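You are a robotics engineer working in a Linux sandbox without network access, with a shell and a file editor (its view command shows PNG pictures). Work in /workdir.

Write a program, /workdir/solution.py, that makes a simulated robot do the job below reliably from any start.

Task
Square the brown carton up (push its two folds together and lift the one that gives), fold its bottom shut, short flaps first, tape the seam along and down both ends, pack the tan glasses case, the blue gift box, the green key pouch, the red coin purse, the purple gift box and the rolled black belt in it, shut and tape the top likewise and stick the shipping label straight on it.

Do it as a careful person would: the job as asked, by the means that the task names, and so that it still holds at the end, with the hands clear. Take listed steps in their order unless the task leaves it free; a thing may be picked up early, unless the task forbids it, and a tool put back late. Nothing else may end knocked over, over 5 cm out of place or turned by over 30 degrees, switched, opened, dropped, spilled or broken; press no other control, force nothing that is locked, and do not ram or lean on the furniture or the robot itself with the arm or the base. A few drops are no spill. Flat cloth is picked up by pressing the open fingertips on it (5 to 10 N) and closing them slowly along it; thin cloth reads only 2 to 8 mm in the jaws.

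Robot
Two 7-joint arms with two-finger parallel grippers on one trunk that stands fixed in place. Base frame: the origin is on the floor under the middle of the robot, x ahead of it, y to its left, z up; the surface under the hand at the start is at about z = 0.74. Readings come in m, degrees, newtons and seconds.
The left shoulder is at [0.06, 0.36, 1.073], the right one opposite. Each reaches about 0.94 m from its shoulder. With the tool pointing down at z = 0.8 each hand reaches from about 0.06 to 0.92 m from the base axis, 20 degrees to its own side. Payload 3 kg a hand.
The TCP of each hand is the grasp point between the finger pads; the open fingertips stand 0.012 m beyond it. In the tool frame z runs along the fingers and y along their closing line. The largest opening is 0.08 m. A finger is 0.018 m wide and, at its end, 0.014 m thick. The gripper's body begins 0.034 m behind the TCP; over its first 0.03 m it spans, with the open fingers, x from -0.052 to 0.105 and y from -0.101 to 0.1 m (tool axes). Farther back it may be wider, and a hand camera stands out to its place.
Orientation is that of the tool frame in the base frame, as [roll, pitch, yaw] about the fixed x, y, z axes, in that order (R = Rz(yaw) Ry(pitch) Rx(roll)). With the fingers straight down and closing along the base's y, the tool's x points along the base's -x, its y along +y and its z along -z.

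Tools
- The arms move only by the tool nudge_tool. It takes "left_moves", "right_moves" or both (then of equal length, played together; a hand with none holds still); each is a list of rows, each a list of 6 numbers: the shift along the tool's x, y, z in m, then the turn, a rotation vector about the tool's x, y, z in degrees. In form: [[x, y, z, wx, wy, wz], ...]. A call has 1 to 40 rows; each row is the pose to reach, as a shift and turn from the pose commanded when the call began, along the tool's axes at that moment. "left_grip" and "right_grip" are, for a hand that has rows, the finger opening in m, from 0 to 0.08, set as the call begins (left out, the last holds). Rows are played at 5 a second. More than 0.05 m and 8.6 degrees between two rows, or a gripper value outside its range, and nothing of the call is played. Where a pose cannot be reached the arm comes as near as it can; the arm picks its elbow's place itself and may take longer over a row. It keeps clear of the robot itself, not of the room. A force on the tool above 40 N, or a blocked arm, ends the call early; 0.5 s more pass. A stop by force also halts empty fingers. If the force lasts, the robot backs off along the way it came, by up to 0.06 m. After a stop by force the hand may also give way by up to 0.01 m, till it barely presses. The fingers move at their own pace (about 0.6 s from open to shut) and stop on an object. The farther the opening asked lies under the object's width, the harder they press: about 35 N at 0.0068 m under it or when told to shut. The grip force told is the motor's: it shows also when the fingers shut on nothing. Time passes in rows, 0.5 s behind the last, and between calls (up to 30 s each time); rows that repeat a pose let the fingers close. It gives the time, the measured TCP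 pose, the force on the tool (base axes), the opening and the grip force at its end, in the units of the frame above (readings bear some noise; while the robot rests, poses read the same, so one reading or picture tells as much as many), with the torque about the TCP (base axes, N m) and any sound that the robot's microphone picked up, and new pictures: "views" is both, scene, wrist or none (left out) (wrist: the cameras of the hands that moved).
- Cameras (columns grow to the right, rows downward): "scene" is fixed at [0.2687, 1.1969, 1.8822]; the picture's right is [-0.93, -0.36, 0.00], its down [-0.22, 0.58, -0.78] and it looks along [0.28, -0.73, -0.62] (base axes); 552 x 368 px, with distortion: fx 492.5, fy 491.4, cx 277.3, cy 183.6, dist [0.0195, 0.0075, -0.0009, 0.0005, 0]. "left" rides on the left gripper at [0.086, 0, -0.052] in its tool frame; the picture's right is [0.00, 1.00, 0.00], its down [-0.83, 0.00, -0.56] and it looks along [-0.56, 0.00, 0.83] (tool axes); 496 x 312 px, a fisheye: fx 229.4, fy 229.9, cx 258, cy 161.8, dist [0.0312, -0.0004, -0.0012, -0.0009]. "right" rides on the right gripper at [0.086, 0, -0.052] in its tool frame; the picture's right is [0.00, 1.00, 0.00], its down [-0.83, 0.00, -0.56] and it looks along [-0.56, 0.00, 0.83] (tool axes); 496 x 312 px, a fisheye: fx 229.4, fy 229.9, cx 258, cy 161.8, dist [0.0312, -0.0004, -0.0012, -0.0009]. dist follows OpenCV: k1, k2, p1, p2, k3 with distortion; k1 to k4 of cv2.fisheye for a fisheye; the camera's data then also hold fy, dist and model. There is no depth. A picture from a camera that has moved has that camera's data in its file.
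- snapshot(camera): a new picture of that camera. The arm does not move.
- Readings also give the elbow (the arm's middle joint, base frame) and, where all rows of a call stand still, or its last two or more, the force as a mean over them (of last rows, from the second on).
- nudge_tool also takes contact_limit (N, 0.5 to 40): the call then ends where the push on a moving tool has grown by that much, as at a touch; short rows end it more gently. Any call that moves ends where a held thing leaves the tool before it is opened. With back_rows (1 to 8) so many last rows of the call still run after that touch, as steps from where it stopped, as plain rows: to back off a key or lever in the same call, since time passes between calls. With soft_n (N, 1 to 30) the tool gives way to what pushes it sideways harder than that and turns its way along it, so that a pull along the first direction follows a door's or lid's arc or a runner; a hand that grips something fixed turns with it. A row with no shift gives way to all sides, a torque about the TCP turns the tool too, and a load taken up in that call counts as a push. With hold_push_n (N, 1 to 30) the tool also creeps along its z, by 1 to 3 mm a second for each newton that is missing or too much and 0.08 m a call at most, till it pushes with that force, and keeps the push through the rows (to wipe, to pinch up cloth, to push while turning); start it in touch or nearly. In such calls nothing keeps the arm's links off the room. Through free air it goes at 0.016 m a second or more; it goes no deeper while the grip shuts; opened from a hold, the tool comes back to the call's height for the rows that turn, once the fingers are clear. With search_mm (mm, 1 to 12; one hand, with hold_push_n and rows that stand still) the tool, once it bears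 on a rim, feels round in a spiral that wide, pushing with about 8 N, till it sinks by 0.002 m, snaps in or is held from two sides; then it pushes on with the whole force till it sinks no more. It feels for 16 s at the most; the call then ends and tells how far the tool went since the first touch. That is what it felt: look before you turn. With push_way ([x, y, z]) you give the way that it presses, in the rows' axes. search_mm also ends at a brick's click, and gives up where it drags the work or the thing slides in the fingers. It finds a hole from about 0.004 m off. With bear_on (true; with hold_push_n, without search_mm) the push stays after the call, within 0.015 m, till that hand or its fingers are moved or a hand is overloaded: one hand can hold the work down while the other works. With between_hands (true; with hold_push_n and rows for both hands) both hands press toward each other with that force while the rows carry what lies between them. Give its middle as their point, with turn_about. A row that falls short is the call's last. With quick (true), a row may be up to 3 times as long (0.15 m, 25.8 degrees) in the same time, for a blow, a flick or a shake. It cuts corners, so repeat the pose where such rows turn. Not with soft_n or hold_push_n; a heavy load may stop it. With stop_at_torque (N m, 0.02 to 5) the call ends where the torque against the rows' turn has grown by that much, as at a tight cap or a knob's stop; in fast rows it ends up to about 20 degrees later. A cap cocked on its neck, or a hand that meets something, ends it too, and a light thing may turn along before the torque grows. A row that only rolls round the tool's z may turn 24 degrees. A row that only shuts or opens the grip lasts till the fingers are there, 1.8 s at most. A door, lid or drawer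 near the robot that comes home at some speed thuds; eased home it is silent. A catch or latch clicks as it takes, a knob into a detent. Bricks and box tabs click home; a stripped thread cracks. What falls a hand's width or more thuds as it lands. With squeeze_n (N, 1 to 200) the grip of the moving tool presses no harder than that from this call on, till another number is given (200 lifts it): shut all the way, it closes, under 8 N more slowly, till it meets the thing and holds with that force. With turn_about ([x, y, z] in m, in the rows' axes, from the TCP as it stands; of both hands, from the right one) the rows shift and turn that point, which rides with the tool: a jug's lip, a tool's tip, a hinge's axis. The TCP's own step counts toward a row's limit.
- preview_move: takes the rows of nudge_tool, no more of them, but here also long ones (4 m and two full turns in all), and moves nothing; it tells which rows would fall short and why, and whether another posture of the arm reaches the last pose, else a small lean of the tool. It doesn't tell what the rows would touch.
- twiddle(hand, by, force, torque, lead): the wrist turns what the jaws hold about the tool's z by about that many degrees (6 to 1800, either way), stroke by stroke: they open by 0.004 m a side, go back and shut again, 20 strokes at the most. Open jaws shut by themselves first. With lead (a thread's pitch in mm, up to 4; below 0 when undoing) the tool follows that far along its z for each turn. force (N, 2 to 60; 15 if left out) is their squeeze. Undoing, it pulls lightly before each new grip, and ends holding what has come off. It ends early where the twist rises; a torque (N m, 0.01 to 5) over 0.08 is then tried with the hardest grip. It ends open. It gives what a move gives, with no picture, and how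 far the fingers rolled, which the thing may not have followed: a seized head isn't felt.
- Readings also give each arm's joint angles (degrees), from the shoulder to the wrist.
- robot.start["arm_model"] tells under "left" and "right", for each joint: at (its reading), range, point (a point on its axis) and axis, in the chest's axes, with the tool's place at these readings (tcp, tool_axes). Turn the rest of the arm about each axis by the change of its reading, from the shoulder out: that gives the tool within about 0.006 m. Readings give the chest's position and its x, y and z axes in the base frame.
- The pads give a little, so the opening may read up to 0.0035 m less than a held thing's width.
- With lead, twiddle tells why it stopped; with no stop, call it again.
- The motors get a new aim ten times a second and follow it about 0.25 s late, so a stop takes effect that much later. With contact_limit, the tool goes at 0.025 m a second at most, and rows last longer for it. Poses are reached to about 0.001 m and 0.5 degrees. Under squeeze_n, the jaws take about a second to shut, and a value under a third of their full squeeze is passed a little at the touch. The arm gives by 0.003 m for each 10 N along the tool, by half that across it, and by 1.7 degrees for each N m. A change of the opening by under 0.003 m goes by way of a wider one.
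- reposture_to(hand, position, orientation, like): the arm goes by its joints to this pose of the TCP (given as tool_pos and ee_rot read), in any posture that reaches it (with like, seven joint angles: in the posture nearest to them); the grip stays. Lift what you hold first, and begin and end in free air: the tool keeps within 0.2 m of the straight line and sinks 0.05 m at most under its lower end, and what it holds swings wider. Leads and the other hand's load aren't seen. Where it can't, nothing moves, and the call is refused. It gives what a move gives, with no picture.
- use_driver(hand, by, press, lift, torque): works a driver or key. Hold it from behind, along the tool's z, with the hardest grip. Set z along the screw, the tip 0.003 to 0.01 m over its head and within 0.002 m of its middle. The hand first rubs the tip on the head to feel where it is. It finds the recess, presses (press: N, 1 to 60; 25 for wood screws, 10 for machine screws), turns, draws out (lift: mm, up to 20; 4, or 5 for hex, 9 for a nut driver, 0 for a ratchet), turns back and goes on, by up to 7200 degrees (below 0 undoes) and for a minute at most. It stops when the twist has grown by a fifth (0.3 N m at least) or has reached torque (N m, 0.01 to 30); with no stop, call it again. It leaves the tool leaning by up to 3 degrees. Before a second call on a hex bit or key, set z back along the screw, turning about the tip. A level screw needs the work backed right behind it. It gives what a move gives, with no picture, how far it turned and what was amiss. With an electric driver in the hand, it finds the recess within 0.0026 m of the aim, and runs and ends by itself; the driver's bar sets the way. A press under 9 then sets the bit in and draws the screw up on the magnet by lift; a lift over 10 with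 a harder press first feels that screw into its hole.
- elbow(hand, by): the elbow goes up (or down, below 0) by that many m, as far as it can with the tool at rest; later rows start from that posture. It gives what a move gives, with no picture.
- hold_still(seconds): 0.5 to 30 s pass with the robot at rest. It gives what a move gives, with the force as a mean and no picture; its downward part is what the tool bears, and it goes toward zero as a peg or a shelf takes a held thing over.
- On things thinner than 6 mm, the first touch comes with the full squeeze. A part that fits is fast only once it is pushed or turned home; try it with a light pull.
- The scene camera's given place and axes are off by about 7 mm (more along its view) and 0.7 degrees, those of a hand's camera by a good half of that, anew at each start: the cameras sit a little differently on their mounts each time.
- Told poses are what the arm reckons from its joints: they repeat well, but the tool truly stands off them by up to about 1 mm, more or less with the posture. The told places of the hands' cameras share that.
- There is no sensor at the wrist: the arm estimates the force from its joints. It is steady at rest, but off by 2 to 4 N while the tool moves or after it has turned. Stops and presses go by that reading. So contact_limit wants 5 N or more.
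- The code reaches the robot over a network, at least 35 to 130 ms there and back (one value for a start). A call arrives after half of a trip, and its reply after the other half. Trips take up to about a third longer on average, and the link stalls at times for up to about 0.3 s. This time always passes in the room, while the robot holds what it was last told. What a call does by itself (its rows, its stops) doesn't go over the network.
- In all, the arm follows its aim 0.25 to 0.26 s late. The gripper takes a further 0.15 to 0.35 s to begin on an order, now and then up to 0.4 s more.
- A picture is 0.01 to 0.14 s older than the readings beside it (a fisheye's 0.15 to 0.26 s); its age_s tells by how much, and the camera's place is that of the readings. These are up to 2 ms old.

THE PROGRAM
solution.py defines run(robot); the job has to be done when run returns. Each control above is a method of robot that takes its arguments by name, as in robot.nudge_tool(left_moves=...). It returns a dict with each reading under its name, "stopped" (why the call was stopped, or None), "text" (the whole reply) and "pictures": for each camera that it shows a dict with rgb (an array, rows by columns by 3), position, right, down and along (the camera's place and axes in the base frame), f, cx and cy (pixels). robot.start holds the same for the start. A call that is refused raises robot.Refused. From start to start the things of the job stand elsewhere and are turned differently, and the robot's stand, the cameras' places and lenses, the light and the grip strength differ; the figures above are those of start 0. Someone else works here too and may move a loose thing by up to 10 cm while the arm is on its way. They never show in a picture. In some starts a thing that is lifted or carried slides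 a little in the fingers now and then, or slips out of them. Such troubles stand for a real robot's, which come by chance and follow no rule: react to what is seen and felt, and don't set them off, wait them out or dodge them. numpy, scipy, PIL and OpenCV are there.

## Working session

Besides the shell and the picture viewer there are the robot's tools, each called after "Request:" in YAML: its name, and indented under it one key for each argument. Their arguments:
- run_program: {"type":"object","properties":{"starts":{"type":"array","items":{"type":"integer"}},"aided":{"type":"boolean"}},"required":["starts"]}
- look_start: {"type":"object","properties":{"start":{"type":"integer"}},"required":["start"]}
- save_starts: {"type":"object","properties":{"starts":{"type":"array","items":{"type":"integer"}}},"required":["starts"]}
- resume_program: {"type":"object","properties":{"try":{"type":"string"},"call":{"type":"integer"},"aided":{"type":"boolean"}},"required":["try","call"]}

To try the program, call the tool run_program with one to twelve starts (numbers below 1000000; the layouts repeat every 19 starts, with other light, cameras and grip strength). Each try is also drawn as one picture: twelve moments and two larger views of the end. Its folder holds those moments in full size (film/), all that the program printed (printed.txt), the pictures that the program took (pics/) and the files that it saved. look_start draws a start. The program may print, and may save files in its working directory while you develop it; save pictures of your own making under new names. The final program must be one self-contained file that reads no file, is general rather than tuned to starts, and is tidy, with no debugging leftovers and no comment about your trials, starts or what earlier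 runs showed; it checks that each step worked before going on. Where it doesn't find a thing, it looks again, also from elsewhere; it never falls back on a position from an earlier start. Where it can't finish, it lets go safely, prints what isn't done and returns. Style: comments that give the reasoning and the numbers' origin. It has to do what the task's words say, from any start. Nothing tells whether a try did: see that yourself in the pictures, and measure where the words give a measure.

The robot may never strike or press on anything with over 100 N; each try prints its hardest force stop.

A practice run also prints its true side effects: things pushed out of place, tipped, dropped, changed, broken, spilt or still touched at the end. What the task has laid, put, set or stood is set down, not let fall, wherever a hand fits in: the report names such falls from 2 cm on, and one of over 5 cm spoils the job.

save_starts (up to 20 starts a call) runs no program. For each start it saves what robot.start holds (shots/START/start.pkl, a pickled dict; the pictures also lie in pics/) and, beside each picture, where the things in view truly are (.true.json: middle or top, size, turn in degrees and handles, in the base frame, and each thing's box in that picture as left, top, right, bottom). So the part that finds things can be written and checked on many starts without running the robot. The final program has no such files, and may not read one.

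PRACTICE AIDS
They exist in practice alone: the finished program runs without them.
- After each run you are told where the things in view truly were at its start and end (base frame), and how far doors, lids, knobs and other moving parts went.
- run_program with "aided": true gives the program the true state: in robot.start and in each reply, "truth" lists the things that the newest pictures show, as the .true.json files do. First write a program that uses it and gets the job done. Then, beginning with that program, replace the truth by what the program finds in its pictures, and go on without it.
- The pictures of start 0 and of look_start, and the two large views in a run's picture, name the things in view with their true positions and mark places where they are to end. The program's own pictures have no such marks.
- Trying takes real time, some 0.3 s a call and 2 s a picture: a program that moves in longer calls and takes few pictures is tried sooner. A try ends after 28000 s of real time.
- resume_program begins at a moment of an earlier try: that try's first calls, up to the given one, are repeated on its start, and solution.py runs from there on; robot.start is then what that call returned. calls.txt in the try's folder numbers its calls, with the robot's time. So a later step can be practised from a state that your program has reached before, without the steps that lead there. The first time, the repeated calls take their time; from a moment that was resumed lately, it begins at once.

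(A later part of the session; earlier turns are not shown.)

```bash
cd /workdir && cat src/f_plan.py src/g_bench.py
```

```text
# ---------------------------------------------------------------------------- planning

class Solid:
    """The room that a thing takes, as blocks (x0, x1, y0, y1, z0, z1, radius of the upright edges)."""

    def __init__(self, *blocks):
        blocks = np.array(blocks, float)
        self.centres = (blocks[:, 0:6:2] + blocks[:, 1:6:2]) / 2
        self.halves = (blocks[:, 1:6:2] - blocks[:, 0:6:2]) / 2
        self.radii = blocks[:, 6]
        rims = []
        for centre, half, radius in zip(self.centres, self.halves, self.radii):
            ring = rounded(*2 * half[:2], radius + 1e-6)
            for a, b in zip(ring, np.roll(ring, 1, 0)):
                count = int(np.linalg.norm(b - a) / 0.012 + 0.9)
                rims += [centre + np.r_[a + (b - a) * i / count, 0] for i in range(count)]
        self.rim = np.array(rims)

    def distance(self, place, points):
        beyond = abs(apply(inverse(place), points)[:, None] - self.centres) - self.halves
        flat = beyond[..., :2] + self.radii[:, None]
        flat = np.linalg.norm(np.maximum(flat, 0), axis=2) + np.minimum(flat.max(2), 0) - self.radii
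        both = np.stack([flat, beyond[..., 2]], 2)
        return (np.linalg.norm(np.maximum(both, 0), axis=2) + np.minimum(both.max(2), 0)).min()


def centred(half_x, half_y, z0, z1, radius=0.0):
    return -half_x, half_x, -half_y, half_y, z0, z1, radius


SOLIDS = {
    GUN: Solid((-0.1, 0.03, -0.011, 0.011, 0, 0.045, 0), (0.038, 0.148, -0.029, 0.081, 0, 0.058, 0.055),
               (0.12, 0.21, -0.047, 0.01, 0, 0.056, 0.012), (0.0, 0.06, 0.03, 0.047, 0, 0.008, 0)),
    LABEL: Solid((-0.034, 0.086, -0.06, 0.06, 0, FEEDER_HEIGHT, 0), (-0.057, 0, -0.038, 0.038, 0.073, 0.076, 0)),
    **{name: Solid(centred(item.length / 2, item.width / 2, 0, item.height, item.width / 2 * item.round))
       for name, item in ITEMS.items()}}
FLAT_SOLID = Solid(centred(FLAP_END, FOLD, 0, 0.014))
SQUARING_ROOM = Solid(centred(FLAP_END, FOLD, 0, 0.05), centred(0.04, FOLD + 0.03, 0, 0.05))
ELBOW_ROOM = Solid(centred(0.07, 0.07, 0, 0.05, 0.07))      # round an item that a hand is to get at
TURNING_RADIUS = np.hypot(END, FLANK)
TURNING_ROOM = Solid(centred(TURNING_RADIUS, TURNING_RADIUS, 0, 0.05, TURNING_RADIUS))

# The height of the walls' middle: on the open top flaps, and on the shut bottom.
ON_FLAPS, ON_BOTTOM = FLAP_END, LONG_CREASE + 0.001
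FLOOR = 2 * BOARD
SPREAD = -33                # flaps that were bent out by 70 degrees rest here


def standing(middle, short=None, long=None):
    """The shape and the solid of the standing carton, for these angles of its upper flaps."""
    top = middle + LONG_CREASE
    blocks = [centred(END, FLANK, 0, top + (BOARD if long is None else FLAP))]
    if long == SPREAD:
        blocks.append(centred(LENGTH / 2, FLANK + 0.05, top + 0.03, top + 0.075))
    if short == SPREAD:
        blocks.append(centred(END + 0.05, WIDTH / 2, top + 0.03, top + 0.075))
    return box_shape(middle, short, long), Solid(*blocks)


def lying(angle):
    return tube_shape(angle), Solid(centred(FLAP_END, END + 0.02, 0, 2 * FLANK))


def clearance(points, obstacles):
    """The least distance of the points from the (solid, pose) pairs."""
    return min([solid.distance(place, points) for solid, place in obstacles], default=1.0)


def gap(solid, place, obstacles):
    """The least distance of a solid from the obstacles; below 0 where one is in the other."""
    return min([min(other.distance(there, apply(place, solid.rim)), solid.distance(place, apply(there, other.rim)))
                for other, there in obstacles], default=1.0)


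def swept(poses, points):
    return np.vstack([apply(tool, points) for tool in poses])


def things(places, names):
    return [(SOLIDS[name], places[name]) for name in names if name in places]


def station_at(y):
    """Where the carton is taped. Only near this line can the right arm both reach the far wall with
    the gun upright and fold up enough for the near one; it follows from the arm's joint ranges."""
    left = max(y, 0)
    return level(0.645 - 0.15 * left, y, -12 + 35 * left)


def across(station):
    """The carton at the station with its seam along y, for the short flaps and for packing."""
    return level(*station[:2, 3], -90)


def plan_station(places):
    """The station nearest the middle with room to turn the carton over and to reach gun and label."""
    fixed, options = things(places, (GUN, LABEL)), []
    fetching = swept([places[GUN] @ pose((0, 0, GUN_GRIP_HEIGHT), DOWN),
                      places[LABEL] @ pinching_tab(30, z=FEEDER_HEIGHT),
                      places[LABEL] @ pinching_tab(30, -0.12, FEEDER_HEIGHT)], hand_points(0.05))
    for y in np.arange(-0.08, 0.165, 0.01):
        station = station_at(y)
        clamps = [station @ shift(z=ON_BOTTOM) @ clamping(hand, FLANK + room, 0.01, 0, 30)
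                  for hand in HANDS for room in (0, 0.02)]
        room = min(gap(TURNING_ROOM, station, fixed), clearance(swept(clamps, hand_points(0.07)), fixed),
                   standing(ON_FLAPS)[1].distance(station, fetching))
        crowd = sum(gap(TURNING_ROOM, station, [item]) < 0.015 for item in things(places, ITEMS))
        options.append((abs(y) + 0.05 * crowd + 20 * max(0, 0.02 - room), y))
    return station_at(min(options)[1])


def plan_drag(places):
    """A way for the flat carton to a place near the table's edge with room for the fingers at both folds.

    The gun and the feeder must not be touched; items cost extra, as they have to be moved first.
    """
    start, fixed, loose = places[CARTON], things(places, (GUN, LABEL)), things(places, ITEMS)
    hands = np.vstack([swept([pushing_left_fold(2, -0.01)], hand_points(0.04)),
                       swept([meeting_right_fold(-0.01)], hand_points(V_OPENING)),
                       swept([shift(z=FLANK) @ clamping(hand, END + 0.025, 0.05, -55) for hand in HANDS],
                             hand_points(0.035))])
    goals = []
    for y, yaw in product(start[1, 3] + np.arange(-0.08, 0.085, 0.01), range(-15, 16, 5)):
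        goal = level(0.615, y, yaw)
        room = min(gap(SQUARING_ROOM, goal, fixed), clearance(apply(goal, hands), fixed))
        crowd = sum(gap(SQUARING_ROOM, goal, [item]) < 0.01 for item in loose)
        goals.append((0.3 * abs(y - start[1, 3]) + 0.002 * abs(yaw) + 0.05 * crowd + 20 * max(0, 0.015 - room), goal))
    goal = min(goals, key=lambda option: option[0])[1]
    ways = []
    for dx, dy, share in product((0, 0.03), np.arange(-0.03, 0.035, 0.01), (0, 0.5, 1)):
        via = pose(between(start, goal, 0.5)[:3, 3] + [dx, dy, 0], between(start, goal, share)[:3, :3])
        way = subdivide([start, via, goal], 0.015, 4)
        squeeze = max(0.006 - gap(FLAT_SOLID, place, fixed) for place in way)
        crowd = sum(gap(*item, [(FLAT_SOLID, place) for place in way]) < 0.003 for item in loose)
        ways.append((dx + abs(dy) + 0.02 * abs(share - 0.5) + 0.05 * crowd + 30 * max(0, squeeze), way))
    return min(ways, key=lambda option: option[0])[1]


APPROACH = shift(z=-0.07)       # from here the hand camera looks straight at what is to be gripped
JAW_ROOM = 0.018                # the fingers open this much wider than the thing


def can_work(hand, tool, opening, obstacles):
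    """Whether the hand can come to this pose, with 6 mm to spare all round."""
    flange = tool[:3, 3] - WRIST_TO_TCP * tool[:3, 2] - SHOULDER[hand]
    along = flange @ tool[:3, 2]
    if np.hypot(along, np.sqrt(flange @ flange - along ** 2) - 0.088) > 0.713:     # upper arm and forearm
        return False
    points = swept([tool, tool @ shift(z=-0.03), tool @ APPROACH], hand_points(opening))
    if points[:, 2].min() < TABLE + 0.002 or clearance(points, obstacles) < 0.006:
        return False
    postures = from_park(hand, [tool @ APPROACH, tool])
    return bool(postures) and clearance(arm_points(hand, postures[-1]), obstacles) > ARM_RADIUS


def hands_for(place):
    """The hands that may reach a place, the nearer first."""
    return sorted((hand for hand in HANDS if SIDE[hand] * place[1, 3] > -0.2),
                  key=lambda hand: -SIDE[hand] * place[1, 3])


def turns_for(place, spacing):
    """The ways the hand can be turned on a thing, those with the camera toward the robot first."""
    return sorted(range(0, 360, spacing), key=lambda turn: -(place @ level(0, 0, turn, 0))[0, 0])


class Hold(NamedTuple):
    """A hand on an item: the tool in the item's frame, the fingers' opening before they take hold,
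    and the width that they then shut on (0 where they only press on its top)."""
    hand: str
    tool: np.ndarray
    opening: float
    width: float = 0.0

    def works(self, place, obstacles):
        return can_work(self.hand, place @ self.tool, self.opening, obstacles)


def packing_hold(name, place, obstacles):
    """A grasp with which the item can go straight into the carton, or None."""
    item = ITEMS[name]
    holds = (Hold(hand, grasping(item, turn), item.width + JAW_ROOM, item.width)
             for hand, turn in product(hands_for(place), turns_for(place, 15 if item.round else 180)))
    return next((hold for hold in holds if hold.works(place, obstacles)), None)


def carrying_holds(name, place):
    """Grasps that only have to move the item, the most upright first."""
    item = ITEMS[name]
    spacing = 30 if item.round else 90 if item.length < 0.072 else 180
    for lean, hand, turn in product((0, 10, -10, 20, -20, 30, 38), hands_for(place), turns_for(place, spacing)):
        width = item.length if turn % 180 else item.width
        yield Hold(hand, grasping(item, turn, lean, 0), min(0.08, width + JAW_ROOM), width)


def sliding_holds(name, place):
    """Fingertips on the middle of the item's top. A leaning hand reaches up to 0.1 m farther."""
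    tips = prism(rectangle(-FINGER_HALF_WIDTH, FINGER_HALF_WIDTH, -0.016, 0.016), TIP, TIP)[0]
    leans = [(0, 0), *product((15, 25, 33, 40, 46), range(0, 360, 20))]
    for (lean, toward), hand, turn in product(leans, hands_for(place), turns_for(np.eye(4), 15)):
        rotation = rot(Z, toward) @ rot(Y, lean) @ rot(Z, turn) @ DOWN
        heights = tips @ rotation[2]
        lowest = tips[heights < heights.min() + 0.001].mean(0)
        yield Hold(hand, inverse(place) @ at(place[:3, 3] + ITEMS[name].height * Z, rotation, lowest), 0.004)


def plan_shift(name, place, obstacles, reserved, bare):
    """(hold, goal) that brings an item to where it can be packed from, or at least picked up; or None.

    The first of the reserved rooms is that of the open carton. Sliding is tried before carrying,
    as the fingers then need no room beside the item.
    """
    solid = SOLIDS[name]

    def on_table(spot):
        cells = np.int32((apply(spot, solid.rim)[:, :2] - [MAP_X[0], MAP_Y[0]]) / MAP_STEP)
        return bare[tuple(np.clip(cells, 0, np.array(bare.shape) - 1).T)].all()

    def ready(spot, margin):
        rim = apply(spot, solid.rim)
        return (on_table(spot) and clearance(rim, obstacles) > margin and clearance(rim, reserved) > 0.02
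                and all(packing_hold(name, shift(*error) @ spot, obstacles + reserved[:1])
                        for error in ((0.008, 0.006), (0.008, -0.006))))

    least = min(gap(solid, place, obstacles) - 0.001, 0.008)
    slides = []
    for heading in range(0, 360, 15):
        for distance in np.arange(0.01, 0.2, 0.01):
            spot = shift(distance * cos(heading), distance * sin(heading)) @ place
            if not on_table(spot) or gap(solid, spot, obstacles) < least:
                break
            slides.append(spot)
    spots = [level(x, y, yaw) for x, y, yaw in
             product(np.arange(0.58, 0.85, 0.02), place[1, 3] + np.arange(-0.4, 0.41, 0.02), range(0, 360, 30))]
    for options in (slides, spots):
        options.sort(key=lambda spot: np.dot(apart(spot, place), (1, 0.0005)))
    presses, grasps = (list(islice((hold for hold in holds(name, place) if hold.works(place, obstacles)), 4))
                       for holds in (sliding_holds, carrying_holds))

    def graspable(spot):
        return any(hold.works(spot, obstacles) and hold.works(shift(0.01) @ spot, obstacles)
                   for hold in carrying_holds(name, spot))

    for holds, goals, good in ((presses, slides, lambda spot: ready(spot, 0.03)),
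                               (grasps, spots, lambda spot: ready(spot, 0.035)),
                               (presses, slides, lambda spot: ready(spot, 0.008)),
                               ([] if grasps else presses, slides, graspable)):
        for goal in filter(good, goals if holds else []):
            for hold in holds:
                if hold.works(goal, obstacles) and (hold.width or hold.works(between(place, goal, 0.5), obstacles)):
                    return hold, goal
    return None


def plan_next_shift(name, places, carton, reserved, bare):
    """(item, hold, goal) of the next move toward freeing this item: its own, or else a neighbour's."""
    def around(*absent):
        return things(places, [other for other in SOLIDS if other not in absent]) + [carton]

    plan = plan_shift(name, places[name], around(name), reserved, bare)
    if plan:
        return name, *plan
    neighbours = [other for other in ITEMS if other in places and other != name]
    for other in sorted(neighbours, key=lambda other: apart(places[other], places[name])[0])[:2]:
        wish = plan_shift(name, places[name], around(name, other), reserved, bare)
        if wish:
            lane = [(ELBOW_ROOM, between(places[name], wish[1], share)) for share in (0, 0.5, 1)]
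            plan = plan_shift(other, places[other], around(other), reserved + lane, bare)
            if plan:
                return other, *plan
    return None


# ---------------------------------------------------------------------------- looking and travelling

def viewpoint(x, y, yaw, z=1.08):
    return pose((x, y, z), rot(Z, yaw) @ rot(Y, -8) @ DOWN)


# Pairs of poses for the left and the right hand. The first three cover the table, and with their
# different turns they calibrate the cameras; the others serve if something is not found.
SURVEY = [(viewpoint(0.55, 0.50, 0), viewpoint(0.55, -0.06, 0)),
          (viewpoint(0.55, 0.14, 0), viewpoint(0.55, -0.42, 0)),
          (viewpoint(0.72, 0.33, -100), viewpoint(0.72, -0.24, 100)),
          (viewpoint(0.68, 0.30, 60, 1.12), viewpoint(0.68, -0.20, -60, 1.12)),
          (viewpoint(0.72, 0.58, -45, 1.12), viewpoint(0.72, -0.48, 45, 1.12))]
SHAPES = {GUN: GUN_SHAPE, LABEL: LABEL_SHAPE, **{name: item.shape for name, item in ITEMS.items()}}
FOUND = 0.5         # a thing in plain view scores 0.7 to 0.95, anything else stays under this
MOVED_AT_MOST = 0.13        # someone else may move a thing by 0.1 m


def yaw_of(place):
    return np.degrees(np.arctan2(place[1, 0], place[0, 0]))


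class Bench:
    """Knows where the things on the table are, and takes the hands past them."""

    def __init__(self, robot):
        self.arms = Arms(robot)
        self.mounts = {hand: np.zeros(6) for hand in HANDS}
        self.places = {}
        self.carton_shape, self.carton_solid = FLAT_SHAPE, FLAT_SOLID
        self.bare = None

    def shape(self, name):
        return self.carton_shape if name == CARTON else SHAPES[name]

    def obstacles(self, *absent):
        carton = [(self.carton_solid, self.places[CARTON])] if CARTON in self.places else []
        return things(self.places, [name for name in SOLIDS if name not in absent]) + carton

    def route(self, hand, goal, load):
        """Up, across and down, as low as the things allow, so that a load has not far to fall."""
        start, points = self.arms.aim[hand], np.vstack([hand_points(0.08), *load])
        for height in np.arange(0.82, 1.3, 0.03):
            ends = [shift(z=max(0, height - tool[2, 3])) @ tool for tool in (start, goal)]
            way = [ends[0]] + swing(hand, self.arms.joints(hand), *ends)
            passed = swept(subdivide(way, 0.02, 10), points)
            if passed[:, 2].min() > TABLE + 0.015 and clearance(passed, self.obstacles()) > 0.018:
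                break
        return way + [goal]

    def travel(self, goals, load=(), **options):
        """Through free air to these poses; load holds points of what is carried, in the tool frame."""
        routes = {hand: self.route(hand, goal, load) for hand, goal in goals.items()}
        self.arms.move(routes, step=0.048, turn=8.4, rest=2, **options)     # pictures are 0.26 s old
        for hand in goals:
            self.arms.settle(hand)

    def park(self, *hands):
        away = {hand: PARK[hand] for hand in hands if np.dot(apart(self.arms.aim[hand], PARK[hand]), (100, 1)) > 3}
        if away:
            self.travel(away, grip=0.08)
        for hand in hands:
            self.arms.straighten(hand)

    def look(self, *hands):
        return [View(self.arms.robot.snapshot(camera=hand)["pictures"][hand], hand,
                     self.arms.tool(hand), self.arms.opening(hand), self.mounts) for hand in hands]

    def find(self, name, views, near=None):
        """The coarse pose of a thing, anywhere or near a pose; None if it is not there."""
        if name in ITEMS:
            yaws = [0] if ITEMS[name].round else np.arange(-90, 90, 10)
        elif near is not None:
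            yaws = np.arange(-36, 37, 6)
        else:
            yaws = np.arange(-180, 180, 8) if name == GUN else np.arange(-90, 90, 5)
        place, score = search(views, self.shape(name), np.add(yaws, 0 if near is None else yaw_of(near)),
                              near, MOVED_AT_MOST, ["table"] if name in ITEMS else None)
        return place if score > FOUND else None

    def survey(self, names, calibrate=False):
        """Look over the whole table for these things, from more places until all are found."""
        views = []
        for count, poses in enumerate(SURVEY, 1):
            self.travel(dict(zip(HANDS, poses)), grip=0.08)
            views += self.look(*HANDS)
            if count < 3:
                continue
            found = {name: self.find(name, views) for name in names}
            missing = [name for name in names if found[name] is None]
            if not missing:
                places, _ = fit(views, [(self.shape(name), found[name]) for name in names], (10, 5, 2), calibrate)
                self.places.update(zip(names, places))
                return views
        raise Trouble("not seen on the table: " + ", ".join(missing))

    def map_table(self, views):
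        """Where an item may be put: seen as table, or only hidden by one of the known things."""
        table = colour_map(views, ["table"], TABLE)[0] > 0.5
        table = cv2.morphologyEx(np.uint8(table), cv2.MORPH_OPEN, np.ones((7, 7))) > 0
        rows, columns = np.flatnonzero(table.sum(1) > 60), np.flatnonzero(table.sum(0) > 40)
        top = np.zeros_like(table)
        top[rows[0] + 3:rows[-1], columns[0] + 5:columns[-1] - 5] = True       # 12 to 20 mm off the edges
        hidden = np.zeros(table.shape, np.uint8)
        for solid, place in self.obstacles():
            cells = (apply(place, solid.rim)[:, :2] - [MAP_X[0], MAP_Y[0]]) / MAP_STEP
            cv2.fillConvexPoly(hidden, cv2.convexHull(np.int32(cells[:, ::-1])), 1)
        self.bare = top & (table | (cv2.dilate(hidden, np.ones((21, 21))) > 0))
        self.bare |= cv2.dilate(hidden, np.ones((5, 5))).astype(bool) & (MAP_X >= MAP_X[rows[0]])[:, None]

    def locate(self, name, views):
        """Update a thing's place from close views. Gives how far it was off, or None if it is not seen."""
        known, shape = self.places[name], self.shape(name)
        (place,), (support,) = fit(views, [(shape, known)], (12, 5, 2))
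        if support < 0.75:
            coarse = self.find(name, views, known)
            if coarse is not None:
                (other,), (other_support,) = fit(views, [(shape, coarse)], (20, 12, 5, 2))
                if other_support > support:
                    place, support = other, other_support
        if support < FOUND:
            return None
        if name in ITEMS and ITEMS[name].round:
            place[:3, :3] = known[:3, :3]
        self.places[name] = place
        return np.dot(apart(place, known), (1, 0.001))

    def visit(self, name, viewpoints, **options):
        """Look at a thing from poses that are given in its frame, until they see it where it is thought to be."""
        for _ in range(4):
            self.travel({hand: self.places[name] @ tool for hand, tool in viewpoints.items()}, **options)
            off = self.locate(name, self.look(*viewpoints))
            if off is None:
                self.survey([name])
            elif off < 0.04:
                return
        raise Trouble(f"the {name} is not seen clearly")

    def watch_carton(self):
        """Both hands look down on the carton from its two sides, so that all its outline is in view."""
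        height = max(0.30, (self.carton_solid.centres + self.carton_solid.halves)[:, 2].max() + 0.14)
        square = inverse(self.places[CARTON]) @ level(*self.places[CARTON][:2, 3], 0)
        self.visit(CARTON, {hand: square @ pose((-0.03, 0.19 * SIDE[hand], height), rot(Z, -80 * SIDE[hand]) @ DOWN)
                            for hand in HANDS}, grip=0.08)
```

```bash
cd /workdir && cat src/h_job.py
```

```text
# ---------------------------------------------------------------------------- the job

UP = shift(z=0.07)


def both(frame, tool, values):
    """For each hand the path of tool(hand, value) in a frame."""
    return {hand: [frame @ tool(hand, value) for value in values] for hand in HANDS}


class Job(Bench):
    """The steps. Each begins with a look, so that it can be tried again after a trouble."""

    def __init__(self, robot):
        super().__init__(robot)
        self.station = None
        self.middle, self.short, self.long = ON_FLAPS, 0, 0
        self.holding = {}           # hand: the pose at which its load can be put back

    def expect(self, place, short, long):
        """The carton now stands about here, with its upper flaps at these angles."""
        self.places[CARTON], self.short, self.long = place, short, long
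        self.carton_shape, self.carton_solid = standing(self.middle, short, long)

    def short_creases(self):
        return self.places[CARTON] @ level(0, 0, 90, self.middle + SHORT_CREASE)

    def long_creases(self):
        return self.places[CARTON] @ shift(z=self.middle + LONG_CREASE)

    def press(self, hand, poses, way, force):
        """Go on through the poses until the push back along way has grown by force; gives the last one's index."""
        self.arms.move({hand: self.arms.aim[hand]})
        free = self.arms.force(hand)
        for index, tool in enumerate(poses):
            self.arms.move({hand: tool}, rest=2)
            if (self.arms.force(hand) - free) @ way > force:
                return index
        raise Trouble("the hand felt nothing where it was to press")

    # ---- making room

    def look_around(self):
        self.map_table(self.survey([CARTON, *SHAPES], calibrate=True))
        self.station = plan_station(self.places)

    def reserved(self):
        """The room for the open carton and for turning it."""
        return [(standing(ON_BOTTOM, SPREAD, SPREAD)[1], across(self.station)), (TURNING_ROOM, self.station)]

    def approach(self, name, hold):
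        """Come above an item and look at it; False if it is not where the plan was made for."""
        self.park(OTHER[hold.hand])
        self.travel({hold.hand: self.places[name] @ hold.tool @ APPROACH}, grip=0.08)
        off = self.locate(name, self.look(hold.hand))
        if off is None:
            self.survey([name])
        return off is not None and off < 0.012

    def pick(self, name, hold):
        """From above the item: grip it and lift it a little. Gives its corners in the tool frame."""
        hand, item, tool = hold.hand, ITEMS[name], self.places[name] @ hold.tool
        self.arms.move({hand: tool @ shift(z=-0.04)}, grip=hold.opening)
        if self.arms.move({hand: tool}, contact_limit=10):
            raise Trouble(f"the hand met something on its way to the {name}")
        width = self.arms.grip(hand, 0, squeeze=25)
        if abs(width - hold.width) > 0.005:
            self.arms.grip(hand, hold.opening)
            raise Trouble(f"the fingers shut to {width:.3f} m on the {name}")
        self.holding[hand] = tool
        self.arms.move({hand: [shift(z=0.01) @ tool, shift(z=0.01) @ tool @ APPROACH]})
        box = prism(rectangle(-item.length / 2, item.length / 2, -item.width / 2, item.width / 2), 0, item.height)
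        return apply(inverse(hold.tool), box)

    def put_down(self, hand, tool, opening):
        """Lower the load until it touches, for it may have slid in the fingers, and let go."""
        self.arms.move({hand: tool}, step=0.01, contact_limit=7)
        self.arms.grip(hand, opening)
        del self.holding[hand]

    def shift_item(self, name, hold, goal):
        hand, end = hold.hand, goal @ hold.tool
        if not self.approach(name, hold):
            return
        if hold.width:
            load = self.pick(name, hold)
            self.travel({hand: end @ APPROACH}, load)
            self.arms.move({hand: shift(z=0.02) @ end})
            self.put_down(hand, end, hold.opening)
        else:
            start = self.places[name] @ hold.tool
            self.arms.move({hand: shift(z=0.006) @ start}, step=0.02, grip=hold.opening, rest=2)
            self.press(hand, [shift(z=-depth) @ start for depth in np.arange(0, 0.008, 0.001)], Z, 5)
            end[2, 3] = self.arms.aim[hand][2, 3]
            self.arms.move({hand: end}, step=0.01)
        self.places[name] = goal
        self.arms.move({hand: end @ APPROACH}, rest=2)
        self.arms.grip(hand, 0.08)
        if self.locate(name, self.look(hand)) is None:
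            self.survey([name])

    def free_item(self, name, reserved, is_free):
        """Move the item, and neighbours that are in its way, until is_free(); False if that fails."""
        for _ in range(7):
            if is_free():
                return True
            plan = plan_next_shift(name, self.places, self.obstacles()[-1], reserved, self.bare)
            if plan is None:
                return False
            self.shift_item(*plan)
        return is_free()

    def clear(self, rooms):
        """Move all items out of these rooms."""
        for name in ITEMS:
            if name in self.places and not self.free_item(
                    name, self.reserved() + rooms, lambda: gap(SOLIDS[name], self.places[name], rooms) > 0.004):
                raise Trouble(f"the {name} is in the way and cannot be moved")

    def make_room(self):
        """Slide the flat carton to where the fingers fit beside both of its folds."""
        way = plan_drag(self.places)
        self.clear([(SQUARING_ROOM, way[-1]), (TURNING_ROOM, self.station)] + [(FLAT_SOLID, place) for place in way])
        planned_from = self.places[CARTON]
        self.watch_carton()
        start = self.places[CARTON]
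        if apart(start, planned_from)[0] > 0.01:
            raise Trouble("the carton has been moved")
        self.travel({hand: start @ pressing_flat(hand, -0.06) for hand in HANDS})
        # 2.5 mm into the card give about 6 N a hand; the pads hold on it better than it does on the table.
        self.arms.move(both(start, pressing_flat, (-0.008, 0.0025)), step=0.02)
        self.arms.move({hand: [place @ pressing_flat(hand, 0.0025) for place in way] for hand in HANDS})
        self.arms.move(both(way[-1], pressing_flat, [-0.06]))
        self.places[CARTON] = way[-1]
        self.watch_carton()
        if np.dot(apart(self.places[CARTON], way[-1]), (1, 0.002)) > 0.016:
            raise Trouble("the carton did not slide along")
        # What lies behind or beside the station can be reached more easily now than past the open carton.
        for name in ITEMS:
            if abs(self.places[name][1, 3] - self.station[1, 3]) < 0.3:
                self.free_item(name, self.reserved() + [(SQUARING_ROOM, self.places[CARTON])], lambda: packing_hold(
                    name, self.places[name], self.obstacles(name)[:-1] + self.reserved()[:1]))

    # ---- erecting the carton

    def square_up(self):
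        self.watch_carton()
        flat = self.places[CARTON]
        apart_ = {"left": flat @ pushing_left_fold(2, -0.008), "right": flat @ meeting_right_fold(-0.008)}
        self.travel({hand: UP @ tool for hand, tool in apart_.items()}, grip=V_OPENING)
        self.arms.grip("left", 0.04)
        self.arms.move(apart_, step=0.02)
        # 14 mm of squeeze between the folds give about 18 N, so that the right pad can lift its fold.
        self.arms.move({"left": flat @ pushing_left_fold(2, 0.008), "right": flat @ meeting_right_fold(0.006)}, step=0.005)
        rising = [(angle, np.interp(angle, [30, 60], [0.007, 0.002])) for angle in sweep(5, 88, 2.5)]
        self.arms.move({"left": [flat @ pushing_left_fold(*stage) for stage in rising],
                        "right": [flat @ lifting_right_fold(*stage) for stage in rising]})
        self.arms.move({"right": flat @ bending_walls(92, 0.007)}, step=0.003)
        left = self.arms.aim["left"]
        self.arms.move({"left": [shift(0, 0.02, 0.06) @ left, shift(0, 0.18, 0.22) @ left]})
        # A crease keeps about two thirds of its bend, so the walls go on to just short of their
        # limit of 135 degrees in order to rest square.
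        self.arms.move({"right": [flat @ bending_walls(angle, 0.007) for angle in sweep(92, 129, 3)]})
        self.arms.wait(30)
        self.arms.move({"right": [flat @ bending_walls(angle, 0.002) for angle in sweep(126, 88, 3)]})
        self.arms.move({"right": shift(z=0.05) @ self.arms.aim["right"]}, step=0.01)
        self.carton_shape, self.carton_solid = lying(85)

    def stand_up(self):
        """Clamp the tube by its short walls and stand it on its top flaps at the station."""
        self.watch_carton()
        start, end = self.places[CARTON] @ shift(z=FLANK), level(*self.station[:2, 3], 0, TABLE + ON_FLAPS)

        def clamp(hand, room):      # high on the walls and rolled, to keep the gripper above the gun
            return clamping(hand, END + room, 0.05, -55)

        self.travel({hand: start @ clamp(hand, 0.03) for hand in HANDS}, grip=0.035)
        self.clamp(both(start, clamp, [-0.0035]))
        height = TABLE + np.hypot(FLAP_END, FLANK) + 0.008
        turning = [pose(np.r_[between(start, end, s)[:2, 3], height], between(start, end, s)[:3, :3] @ rot(Y, 90 * s))
                   for s in np.linspace(0, 1, 14)]
        end = end @ pose(rotation=rot(Y, 90))
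        self.arms.move({hand: [frame @ clamp(hand, -0.0035) for frame in turning + [shift(z=0.008) @ end]]
                        for hand in HANDS}, step=0.02)
        self.arms.move(both(end, clamp, [-0.0035]), step=0.004)
        self.arms.move(both(end, clamp, [0.035]), step=0.01)
        self.expect(across(self.station), 0, 0)

    def clamp(self, paths):
        """Close both hands on the carton and make sure that it is between them."""
        before = self.arms.force("left") - self.arms.force("right")
        self.arms.move(paths, step=0.01, rest=2)
        if (self.arms.force("left") - self.arms.force("right") - before)[1] < 5:
            raise Trouble("the carton is not between the hands")

    def fold_short_flaps(self, angle, seconds):
        """Bend the short flaps so far and so long that they stay level, else the long ones jam on them.

        A flap that is held for t seconds keeps about 0.52 + 0.028 ln t of its bend.
        """
        self.watch_carton()
        creases, first = self.short_creases(), self.short - 15
        self.travel({hand: UP @ creases @ folding_short(hand, first) for hand in HANDS}, grip=0.08)
        self.arms.move(both(creases, folding_short, sweep(first, 90, 8)), step=0.02)
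        self.arms.move(both(creases, folding_short, sweep(90, angle, 5)), contact_limit=20)
        self.arms.wait(seconds)
        self.arms.move(both(creases, folding_short, sweep(angle - 10, 40, 10)))
        self.expect(self.places[CARTON], None, self.long)

    def turn_carton(self, on_flap_at, angle, goal):
        """Take a flap, at this angle, between the right hand's fingers and slide the carton to the goal."""
        self.watch_carton()
        start = self.places[CARTON]
        self.park("left")
        self.travel({"right": start @ on_flap_at(angle) @ shift(z=-0.06)}, grip=0.05)
        self.arms.move({"right": start @ on_flap_at(angle)})
        if not 0.001 < self.arms.grip("right", 0, squeeze=15) < 0.007:
            raise Trouble("the fingers missed the flap")
        self.arms.move({"right": [start @ on_flap_at(a) for a in sweep(angle, 0, 8)]
                        + [between(start, goal, s) @ on_flap_at(0) for s in np.linspace(0, 1, 16)]})
        self.arms.grip("right", 0.05)
        self.arms.move({"right": UP @ self.arms.aim["right"]})
        self.places[CARTON] = goal

    def turn_for_taping(self):
        def near_long_flap(angle):
            crease = pose((0, BOARD / 2 - FLANK, self.middle + LONG_CREASE), rot(X, -angle))
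            return crease @ pose((0, 0, FLAP - 0.013), rot(Z, 180) @ DOWN)

        self.turn_carton(near_long_flap, self.long, self.station)
        self.expect(self.station, None, 0)

    def fold_long_flaps(self):
        """Fold both; they spring back to about 48 degrees, and the left hand then holds them shut."""
        self.watch_carton()
        creases = self.long_creases()
        self.travel({hand: UP @ creases @ folding_long(hand, -48) for hand in HANDS}, grip=0.08)
        self.arms.move(both(creases, folding_long, sweep(-48, 0, 12)), step=0.02)
        if self.arms.move(both(creases, folding_long, sweep(0, 88, 5)), contact_limit=22):
            raise Trouble("the long flaps jam")
        self.arms.wait(10)
        self.arms.move(both(creases, folding_long, sweep(80, 20, 10)))
        self.expect(self.places[CARTON], None, 50)

    # ---- taping

    def fetch_gun(self):
        self.visit(GUN, {"right": pose((0, 0, 0.22), DOWN)}, grip=0.08)
        tool = self.places[GUN] @ pose((0, 0, GUN_GRIP_HEIGHT), DOWN)
        self.arms.move({"right": shift(z=0.04) @ tool}, grip=0.045)
        if self.arms.move({"right": tool}, contact_limit=10):
            raise Trouble("the hand met something on its way to the tape gun")
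        if abs(self.arms.grip("right", 0) - GUN_HANDLE_WIDTH) > 0.004:
            self.arms.grip("right", 0.045)
            raise Trouble("the fingers missed the tape gun's handle")
        self.holding["right"] = tool
        self.arms.move({"right": shift(z=0.08) @ tool}, step=0.02)

    def return_gun(self):
        tool = self.holding["right"]
        self.travel({"right": shift(z=0.085) @ tool}, GUN_LOAD)
        self.arms.move({"right": shift(z=0.02) @ tool})
        self.put_down("right", tool, 0.045)
        self.arms.move({"right": UP @ tool})

    def tape_seam(self):
        self.watch_carton()
        top, arms = self.long_creases(), self.arms
        self.park("right")
        self.travel({"left": shift(z=0.11) @ top @ HOLD_ASTRIDE}, grip=0.08)
        arms.move({"left": top @ HOLD_ASTRIDE}, step=0.015)
        self.expect(self.places[CARTON], None, None)
        self.fetch_gun()

        def roll(*places, step=0.005):
            arms.move({"right": [top @ taping(*place) for place in places]}, step=step, turn=5)

        ahead, reach = top[:3, 0], END + ROLLER_RADIUS
        # The gun comes in from the right, behind the left hand.
        self.travel({"right": shift(-0.02, -0.22) @ top @ taping(reach + 0.02, 0.03, 0)}, GUN_LOAD)
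        roll((reach + 0.016, 0.03, FAR_LEAN), (reach + 0.012, -0.055, FAR_LEAN), step=0.04)
        # The tape's end takes at about 6 N; much more would twist the gun in the fingers.
        depths = reach - np.arange(0.002, 0.026, 0.003)
        x = depths[self.press("right", [top @ taping(d, -0.055, FAR_LEAN) for d in depths], ahead, 5)] - 0.002
        arms.heard.clear()
        roll((x, -0.055, FAR_LEAN), (x, -0.004, FAR_LEAN), step=0.004)
        if "rip" not in "".join(arms.heard):
            raise Trouble("no tape came off the roll on the far wall")
        # Round both edges the roller stays clear of the card, where it would catch; the tape wraps by itself.
        roll((x + 0.008, 0, FAR_LEAN), (END + 0.007, 0.007, FAR_LEAN), (END + 0.003, 0.013, FAR_LEAN),
             (END - 0.004, 0.016, FAR_LEAN), (END - 0.014, 0.018, 0), step=0.004)
        heights = np.arange(0.015, 0.002, -0.001)
        z = heights[self.press("right", [top @ taping(END - 0.014, h, 0) for h in heights], Z, 6)]
        roll((0.04, z, 0), step=0.008)
        roll((0.04, z, 0))
        self.change_hold(top)
        # The arm cannot fold up enough to keep the gun upright, so it leans more and more.
        roll((-0.05, z, -20), (-0.08, z - 0.001, -35), (-0.112, z - 0.003, -50), (-0.12, z - 0.003, -55), step=0.01)
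        roll((-END - 0.004, z, -55), (-END - 0.012, 0.006, -55), (-reach - 0.005, -0.01, -55), (-reach - 0.005, -0.023, -55))
        depths = np.arange(0, 0.02, 0.002) - reach
        x = depths[self.press("right", [top @ taping(d, -0.023, -55) for d in depths], -ahead, 3.5)]
        roll((x, -0.05, -55), step=0.004)
        # Standing the gun up brings its blade to the tape.
        for lean in (-45, -40, -35, -30):
            roll((x + ROLLER_RADIUS - max(ROLLER_RADIUS, 0.011 * sin(lean) + 0.0235 * cos(lean)), -0.05, lean), step=0.02)
            if "snap" in arms.heard[-1]:
                break
        roll((-reach - 0.05, -0.05, lean), step=0.012)
        arms.move({"right": shift(0, -0.2, 0.05) @ top @ taping(-reach - 0.06, -0.05, -20)})
        self.return_gun()
        arms.move({"left": UP @ arms.aim["left"]})

    def change_hold(self, top):
        """The left hand leaves the seam to the gun and holds the carton from the side."""
        self.arms.move({"left": [shift(z=0.04) @ top @ HOLD_ASTRIDE, top @ shift(0, 0.17, 0.06) @ HOLD_ASTRIDE,
                                 top @ shift(-0.03, 0.08, 0.05) @ HOLD_ASIDE, top @ shift(z=0.02) @ HOLD_ASIDE]})
        self.arms.move({"left": top @ HOLD_ASIDE}, step=0.01)

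    # ---- turning it over and opening the top

    def turn_over(self):
        """Clamp the long walls and roll the carton end over end."""
        self.watch_carton()
        start = self.places[CARTON] @ shift(z=ON_FLAPS)
        goal = level(0.665, self.station[1, 3], -5)
        high, end = shift(z=0.07) @ start, goal @ shift(z=ON_BOTTOM + 0.001)

        def below(hand, room):      # fingers pointing a little up, so that the camera clears the flaps
            return clamping(hand, FLANK + room, -0.01, -180, -12)

        def above(hand, room):      # wrists raised, so that the arms clear the table
            return clamping(hand, FLANK + room, 0.01, 0, 30)

        self.park(*HANDS)
        self.travel({hand: start @ below(hand, 0.03) for hand in HANDS}, grip=0.07)
        self.clamp(both(start, below, [-0.004]))
        self.arms.move({hand: [high @ clamping(hand, FLANK - 0.004, 0.01 * cos(roll), roll) for roll in sweep(-180, 0, 6)]
                        + [between(high, shift(z=0.08) @ end, s) @ clamping(hand, FLANK - 0.004, 0.01, 0, 30 * s)
                           for s in np.linspace(0.2, 1, 5)] + [shift(z=0.008) @ end @ above(hand, -0.004)]
                        for hand in HANDS}, step=0.02)
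        self.arms.move(both(end, above, [-0.004]), step=0.004)
        self.arms.move(both(end, above, [0.022]), step=0.01)
        self.middle = ON_BOTTOM
        self.expect(goal, 0, 0)

    def spread(self, creases, tool, opening):
        self.travel({hand: UP @ creases @ tool(hand, -9) for hand in HANDS}, grip=opening)
        self.arms.move(both(creases, tool, sweep(-9, 70, 10)))
        self.arms.move(both(creases, tool, sweep(70, 10, 10)))
        self.arms.move({hand: UP @ self.arms.aim[hand] for hand in HANDS})

    def spread_long_flaps(self):
        """Upright flaps would be in the wrist's way when the hand reaches down to the floor."""
        self.park(*HANDS)
        self.watch_carton()
        self.spread(self.long_creases(), spreading_long, 0.08)
        self.expect(self.places[CARTON], 0, SPREAD)

    def turn_for_packing(self):
        def near_short_flap(_):
            return pose((BOARD / 2 - END, 0, ON_BOTTOM + SHORT_CREASE + FLAP - 0.013), rot(Z, 90) @ DOWN)

        self.turn_carton(near_short_flap, 0, across(self.station))

    def spread_short_flaps(self):
        self.watch_carton()
        self.spread(self.short_creases(), spreading_short, 0.06)
        self.expect(self.places[CARTON], SPREAD, SPREAD)

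    # ---- packing

    def floor(self):
        return self.places[CARTON] @ level(0, 0, 90, FLOOR)

    def pack(self, name, y, level_, push_to):
        """Set the item down at y, level_ above the floor, and push it on until its near side is at push_to."""
        item = ITEMS[name]

        def hold_now():
            return packing_hold(name, self.places[name], self.obstacles(name))

        for _ in range(4):
            if not self.free_item(name, self.obstacles()[-1:], hold_now):
                raise Trouble(f"the fingers cannot get at the {name}")
            hold = hold_now()
            if self.approach(name, hold):
                break
        else:
            raise Trouble(f"the {name} is not seen clearly")
        hand, way = hold.hand, np.sign(push_to)
        load = self.pick(name, hold)
        self.travel({hand: self.floor() @ inside(0, 0.30)}, load)
        if self.locate(CARTON, self.look(hand)) is None:
            raise Trouble("the carton is not seen under the hand")
        # The gripper is nearly as long as the carton; tilting it takes the fingers farther toward an end.
        floor, tilt = self.floor(), 12 * way
        height = level_ + item.grip_height * cos(tilt) + item.width / 2 * abs(sin(tilt))
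        self.arms.move({hand: [floor @ inside(0, 0.23), floor @ inside(0, 0.14), floor @ inside(y, 0.11, tilt),
                               floor @ inside(y, height + 0.02, tilt)]}, step=0.03)
        self.put_down(hand, floor @ inside(y, height, tilt), item.width + 0.007)
        del self.places[name]
        self.arms.move({hand: floor @ inside(y, max(level_, 0) + item.height + 0.028, tilt)})
        if way:
            self.push_along(hand, floor, item.height, way, abs(push_to))
        self.arms.move({hand: [shift(z=0.04) @ self.arms.aim[hand], floor @ inside(0, 0.15), floor @ inside(0, 0.30)]})

    def push_along(self, hand, floor, height, way, distance):
        """Shut fingers go down beside the item; as they open, the back of one pushes it toward the end."""
        behind = -way * 0.026
        self.arms.move({hand: [floor @ inside(0, height + 0.028), floor @ inside(behind, height + 0.028, -15 * way)]}, grip=0)
        self.arms.move({hand: floor @ inside(behind, height + 0.002, -15 * way)}, contact_limit=8)
        upright = floor @ inside(-way * FINGER_THICKNESS, height - 0.002)
        self.arms.move({hand: upright}, step=0.005, turn=3)
        opening = min(0.08, 2 * distance)
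        end = floor @ inside(way * (distance - FINGER_THICKNESS - opening / 2), height - 0.002)
        self.arms.move({hand: [upright] * 3 + [end]}, step=0.005, grip=opening)

    # ---- the whole

    def steps(self):
        return [("look over the table", self.look_around),
                ("make room round the carton", self.make_room),
                ("square the carton up", self.square_up),
                ("stand it bottom up", self.stand_up),
                ("fold the short bottom flaps", partial(self.fold_short_flaps, 156, 20)),
                ("turn the bottom's seam to the robot", self.turn_for_taping),
                ("fold the long bottom flaps", self.fold_long_flaps),
                ("tape the bottom", self.tape_seam),
                ("turn the carton over", self.turn_over),
                ("spread the long top flaps", self.spread_long_flaps),
                ("turn the carton for packing", self.turn_for_packing),
                ("spread the short top flaps", self.spread_short_flaps),
                *[(f"pack the {entry[0]}", partial(self.pack, *entry)) for entry in PACKING],
                ("fold the short top flaps", partial(self.fold_short_flaps, 137, 90)),
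                ("turn the top's seam to the robot", self.turn_for_taping),
                ("fold the long top flaps", self.fold_long_flaps),
                ("tape the top", self.tape_seam)]


FAR_LEAN = 1
GUN_LOAD = [apply(inverse(pose((0, 0, GUN_GRIP_HEIGHT), DOWN)), SOLIDS[GUN].rim * [1, 1, k]) for k in (0, 2)]
PACKING = [(GREEN, -0.022, -BOARD, -0.068), (PURSE, -0.022, -BOARD, -0.028), (CASE, 0.022, -BOARD, 0.068),
           (PURPLE, 0.008, -BOARD, 0), (BLUE, 0.002, 0.024, 0), (BELT, 0.0, 0.046, 0)]
```

```bash
cd /workdir && cat src/z_debug.py src/mk.py dev/e4.py dev/sum.sh; ls runs | tail -20
```

```text
# ======== debug harness
import pickle, base64, traceback, time as _time
def log(*a):
    with open('log.txt','a') as f: print(*a,file=f)
def _p(T): return '%.0f %.0f %.0f'%tuple(T[:3,3]*1000)
class Spy:
    def __init__(s,r): s.r=r; s.start=r.start; s.Refused=r.Refused; s.n=N0; s.truth={}; s.fresh={}; s.pics=0
    def __getattr__(s,name):
        def call(**k):
            s.n+=1
            try: r=getattr(s.r,name)(**k)
            except Exception as e: log(' c%d'%s.n,name,'REFUSED',e); raise
            if name=='snapshot':
                s.fresh={t['name']:t for t in r.get('truth') or []}; s.truth.update(s.fresh); log(' c%d snap %s'%(s.n,k['camera']),*['%s=%.0f'%(''.join(w[0] for w in n.split()[2:]),t['now']) for n,t in s.fresh.items() if 'now' in t]); return r
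            if name=='preview_move': return r
            o=' c%d t%.0f'%(s.n,r['clock'])
            if name!='nudge_tool': o+=' '+name
            for h in HANDS:
                if h+'_moves' in k or name=='hold_still' or k.get('hand')==h: o+=' |%s %s F%s w%.1f'%(h[0].upper(),' '.join('%.0f'%(x*1000) for x in r[h+'_tool_pos']),np.round(r[h+'_wrist_force']).astype(int),r[h+'_grip_width']*1000)
            log(o,r.get('heard') or '',*(['STOP',r['stopped'][:260]] if r['stopped'] else []),*['SHORT '+l[:220] for l in r['text'].split('\n') if 'out of reach' in l])
            return r
        return call
def _true(job,name):
    d=job.arms.robot.truth; n={GUN:'red tape gun',CARTON:'brown carton'}.get(name,name)
    if name==CARTON and job.carton_solid.halves[0,0]<0.13:
        t=d.get('brown carton inside'); return t and level(*t['top'][:2],t['yaw'])
    if n not in d: return None
    L=level(*d[n]['centre'][:2],d[n]['yaw'])
    if name==GUN: return L@shift(-.055,-.017)
    if name==LABEL: return L@level(0,0,90,0)
    if name==CARTON: return L@level(0,0,90,0)@shift(0,-.085 if job.carton_solid.halves[0,2]<.01 else 0)
    return L
def _err(job,name):
    T=_true(job,name); P=job.places[name]
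    return '%s (%.0f %.0f %.1f)'%(name.split()[0],*P[:2,3]*1000,yaw_of(P))+('' if T is None else ' err(%.0f %.0f %.0f)'%(*(P-T)[:2,3]*1000,wrap(yaw_of(P)-yaw_of(T),180)*(name!=BELT)))
_fit,_search,_sup=fit,search,[]
def fit(*a,**k):
    r=_fit(*a,**k); _sup.append('f'+','.join('%.2f'%x for x in r[1])); return r
def search(*a,**k):
    r=_search(*a,**k); _sup.append('s%.2f'%r[1]); return r
class Dbg(Job):
    def look(s,*h):
        s.arms.robot.truth={} if not getattr(s,'_sv',0) else s.arms.robot.truth
        return super().look(*h)
    def locate(s,name,*a,**k):
        _sup.clear(); r=super().locate(name,*a,**k); log('LOC',_err(s,name),'off',r and round(r*1000),*_sup); return r
    def survey(s,names,*a,**k):
        _sup.clear(); s._sv=1
        try: r=super().survey(names,*a,**k)
        finally: s._sv=0; log('SURVEY',*_sup)
        log('SURVEY',*[_err(s,n) for n in names],*[np.round(m*([1000]*3+[57.3]*3),1) for m in s.mounts.values()]); return r
    def shift_item(s,name,hold,goal):
        log('SHIFT',name,hold.hand,'carry' if hold.width else 'slide',_p(goal)); return super().shift_item(name,hold,goal)
    def steps(s):
        def wrapped(i,text,f):
            def g():
                st={k:v for k,v in s.__dict__.items() if k not in('arms','carton_shape','carton_solid')}; st['aim']=s.arms.aim
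                st['cs']=s.carton_shape.__dict__; st['cl']=s.carton_solid.__dict__
                pickle.dump((i,s.arms.robot.n,st),open('state_%d.pkl'%s.arms.robot.n,'wb')); log('STEP',i,text,'@%d'%s.arms.robot.n)
                try: f()
                except Trouble as e: log('TROUBLE',e); raise
            return g
        return [(t,wrapped(i,t,f)) for i,(t,f) in enumerate(super().steps())][FIRST:LAST+1]
def run(robot):
    job=Dbg(Spy(robot))
    if STATE:
        import zlib
        st=pickle.loads(zlib.decompress(base64.b64decode(STATE)))[2]; job.arms.aim=st.pop('aim')
        job.carton_shape=Shape.__new__(Shape); job.carton_shape.__dict__=st.pop('cs'); job.carton_solid=Solid.__new__(Solid); job.carton_solid.__dict__=st.pop('cl')
        job.__dict__.update(st)
    try:
        if 'experiment' in globals(): experiment(job)
        elif hasattr(job,'do'): job.do()
        else:
            for t,f in job.steps(): f()
    except Exception: log('EXC',traceback.format_exc()[-700:])
    log('END @%d'%job.arms.robot.n)
#!/usr/bin/env python3
# mk.py final | mk.py LAST [state.pkl] [experiment.py]
import sys,glob,base64,pickle,zlib
src=''.join(open(f).read() for f in sorted(glob.glob('/workdir/src/[a-y]_*.py')))
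if sys.argv[1]!='final':
    st=[a for a in sys.argv if a.endswith('.pkl')]; first=n0=0; S=''
    if st: b=open(st[0],'rb').read(); first,n0,_=pickle.loads(b); S=base64.b64encode(zlib.compress(b)).decode()
    src+='\nFIRST,LAST,N0,STATE=%d,%s,%d,%r\n'%(first,sys.argv[1],n0,S)+open('/workdir/src/z_debug.py').read()
    for a in sys.argv[2:]:
        if a.endswith('.py'): src+=open(a).read()
compile(src,'s','exec'); open('/workdir/solution.py','w').write(src); exec(src,{'__name__':'x'})
A,B=0.236,0.166
def hand(b):
    b.go(left=pose([0.6,0.15,1.0],DOWN),right=look([0.575,0.15,1.07],0.27,rot(Z,90)@rot(Y,-55.8)@DOWN)); b.snap('right','h1')
    b.go(left=pose([0.575,0.15,1.0],rot(Z,90)@DOWN)); b.snap('right','h2')
    b.go(left=pose([0.575,0.02,1.08],rot(Z,-90)@DOWN)); b.snap('right','h3')
    b.go(left=pose([0.575,0.10,1.08],rot(Z,-90)@DOWN))
    b.go(left=pose([0.60,0.09,1.05],DOWN)); b.snap('right','h4')
def square(b):
    # slide nearer
    b.go(left=look([0.62,-0.05,0.78],0.38,rot(Z,-30)@rot(Y,-5)@DOWN),right=pose([0.738,-0.13,0.80],DOWN))
    b.go(right=pose([0.738,-0.13,0.763],DOWN),step=0.01); b.rep('press')
    b.go(right=pose([0.62,-0.13,0.763],DOWN),step=0.02); b.rep('slid')
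    b.go(right=pose([0.62,-0.13,0.82],DOWN)); tr(b,('left',),('wall','carton inside'))
    x=0.62; yl=0.155; yr=-0.256; w=0.07
    RL=rot(X,-10)@rot(Z,-90)@DOWN
    pts=np.array([[-0.009,0,0.012],[-0.052,0,-0.05],[-0.052,0,-0.1]])@RL.T
    def tl(y,th,pre):
        t=np.radians(th); z=0.7545
        need=[y-pts[0,1]]+[y-(z+p[2]-0.744)/np.tan(t)-p[1] for p in pts[1:]]
        return pose([x,max(need)-pre,z],RL)
    def tR(y,z,t,zc=0.004):
        R=rot(X,t)@DOWN; return pose(np.array([x,y,z])-R@np.array([0,-w/2,zc]),R)
    up=pose([0,0,0.08])
    b.go(left=up@tl(yl,2,-0.008),right=up@tR(yr-0.008,0.753,14),left_grip=0.04,right_grip=w)
    b.go(left=tl(yl,2,-0.008),right=tR(yr-0.008,0.753,14),step=0.02); b.rep('down')
    b.go(left=tl(yl,2,0.008),right=tR(yr+0.006,0.753,14),step=0.005); b.rep('pre')
    def P(th):
        t=np.radians(th); d=B*(1-np.cos(t)); pre=np.interp(th,[30,60],[0.007,0.002])
        tilt=np.interp(th,[20,90],[14,35])
        y=yr+0.25*d; z=0.748+0.168*np.sin(t)      # outer corner
        R=rot(X,tilt)@DOWN
        # inner tip on the top wall, outer tip (or pad) on the right wall
        dz=w*np.sin(np.radians(tilt)); ang=max(np.radians(th),np.radians(90-tilt))
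        return tl(yl-0.75*d,th,pre),tR(y+dz/np.tan(ang)+pre,max(0.7455,z-dz+np.interp(th,[50,90],[0.005,0.002])),tilt,0.012)
    p=2
    for th in (20,35,50,70,90):
        W=[P(a) for a in np.linspace(p,th,7)[1:]]; p=th
        b.go(left=[w_[0] for w_ in W],right=[w_[1] for w_ in W],step=0.015); b.rep(str(th))
        tr(b,('right',),('wall',))
    for k in range(3):
        b.go(right=pose([0,0,-0.003])@b.cmd['right']); b.rep('dn')
    b.go(left=[pose([0,0.03,0.06])@b.cmd['left'],pose([0.5,0.25,0.95],rot(Z,-45)@DOWN),look([0.55,-0.08,0.82],0.32,rot(Z,-20)@rot(Y,-35)@DOWN)],step=0.03); b.rep('left off')
    tr(b,('left',),('wall','front bottom'))
def run(robot):
    b=Bot(robot); k=robot.start['left_tool_pos'][1]
    if abs(k-0.2195)<1e-3: hand(b)
    else: square(b)
#!/bin/bash
# sum.sh [run prefix]: log lines other than plain calls
cd /workdir; P=${1:-$(ls runs | tail -1 | cut -c1-3)}
for R in runs/$P*; do echo "## $R"; grep -E -v '^ c[0-9]' $R/log.txt | cut -c1-${W:-420}; grep -E 'STOP|SHORT|REFUSED' $R/log.txt | cut -c1-330; done; date
026_start2
027_start2
028_start2
029_start2
030_start2
031_start2
032_start2
033_start2
034_start15
035_start4
037_start101
037_start102
037_start103
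037_start111
037_start114
037_start118
038_start110
038_start114
038_start115
038_start118
```

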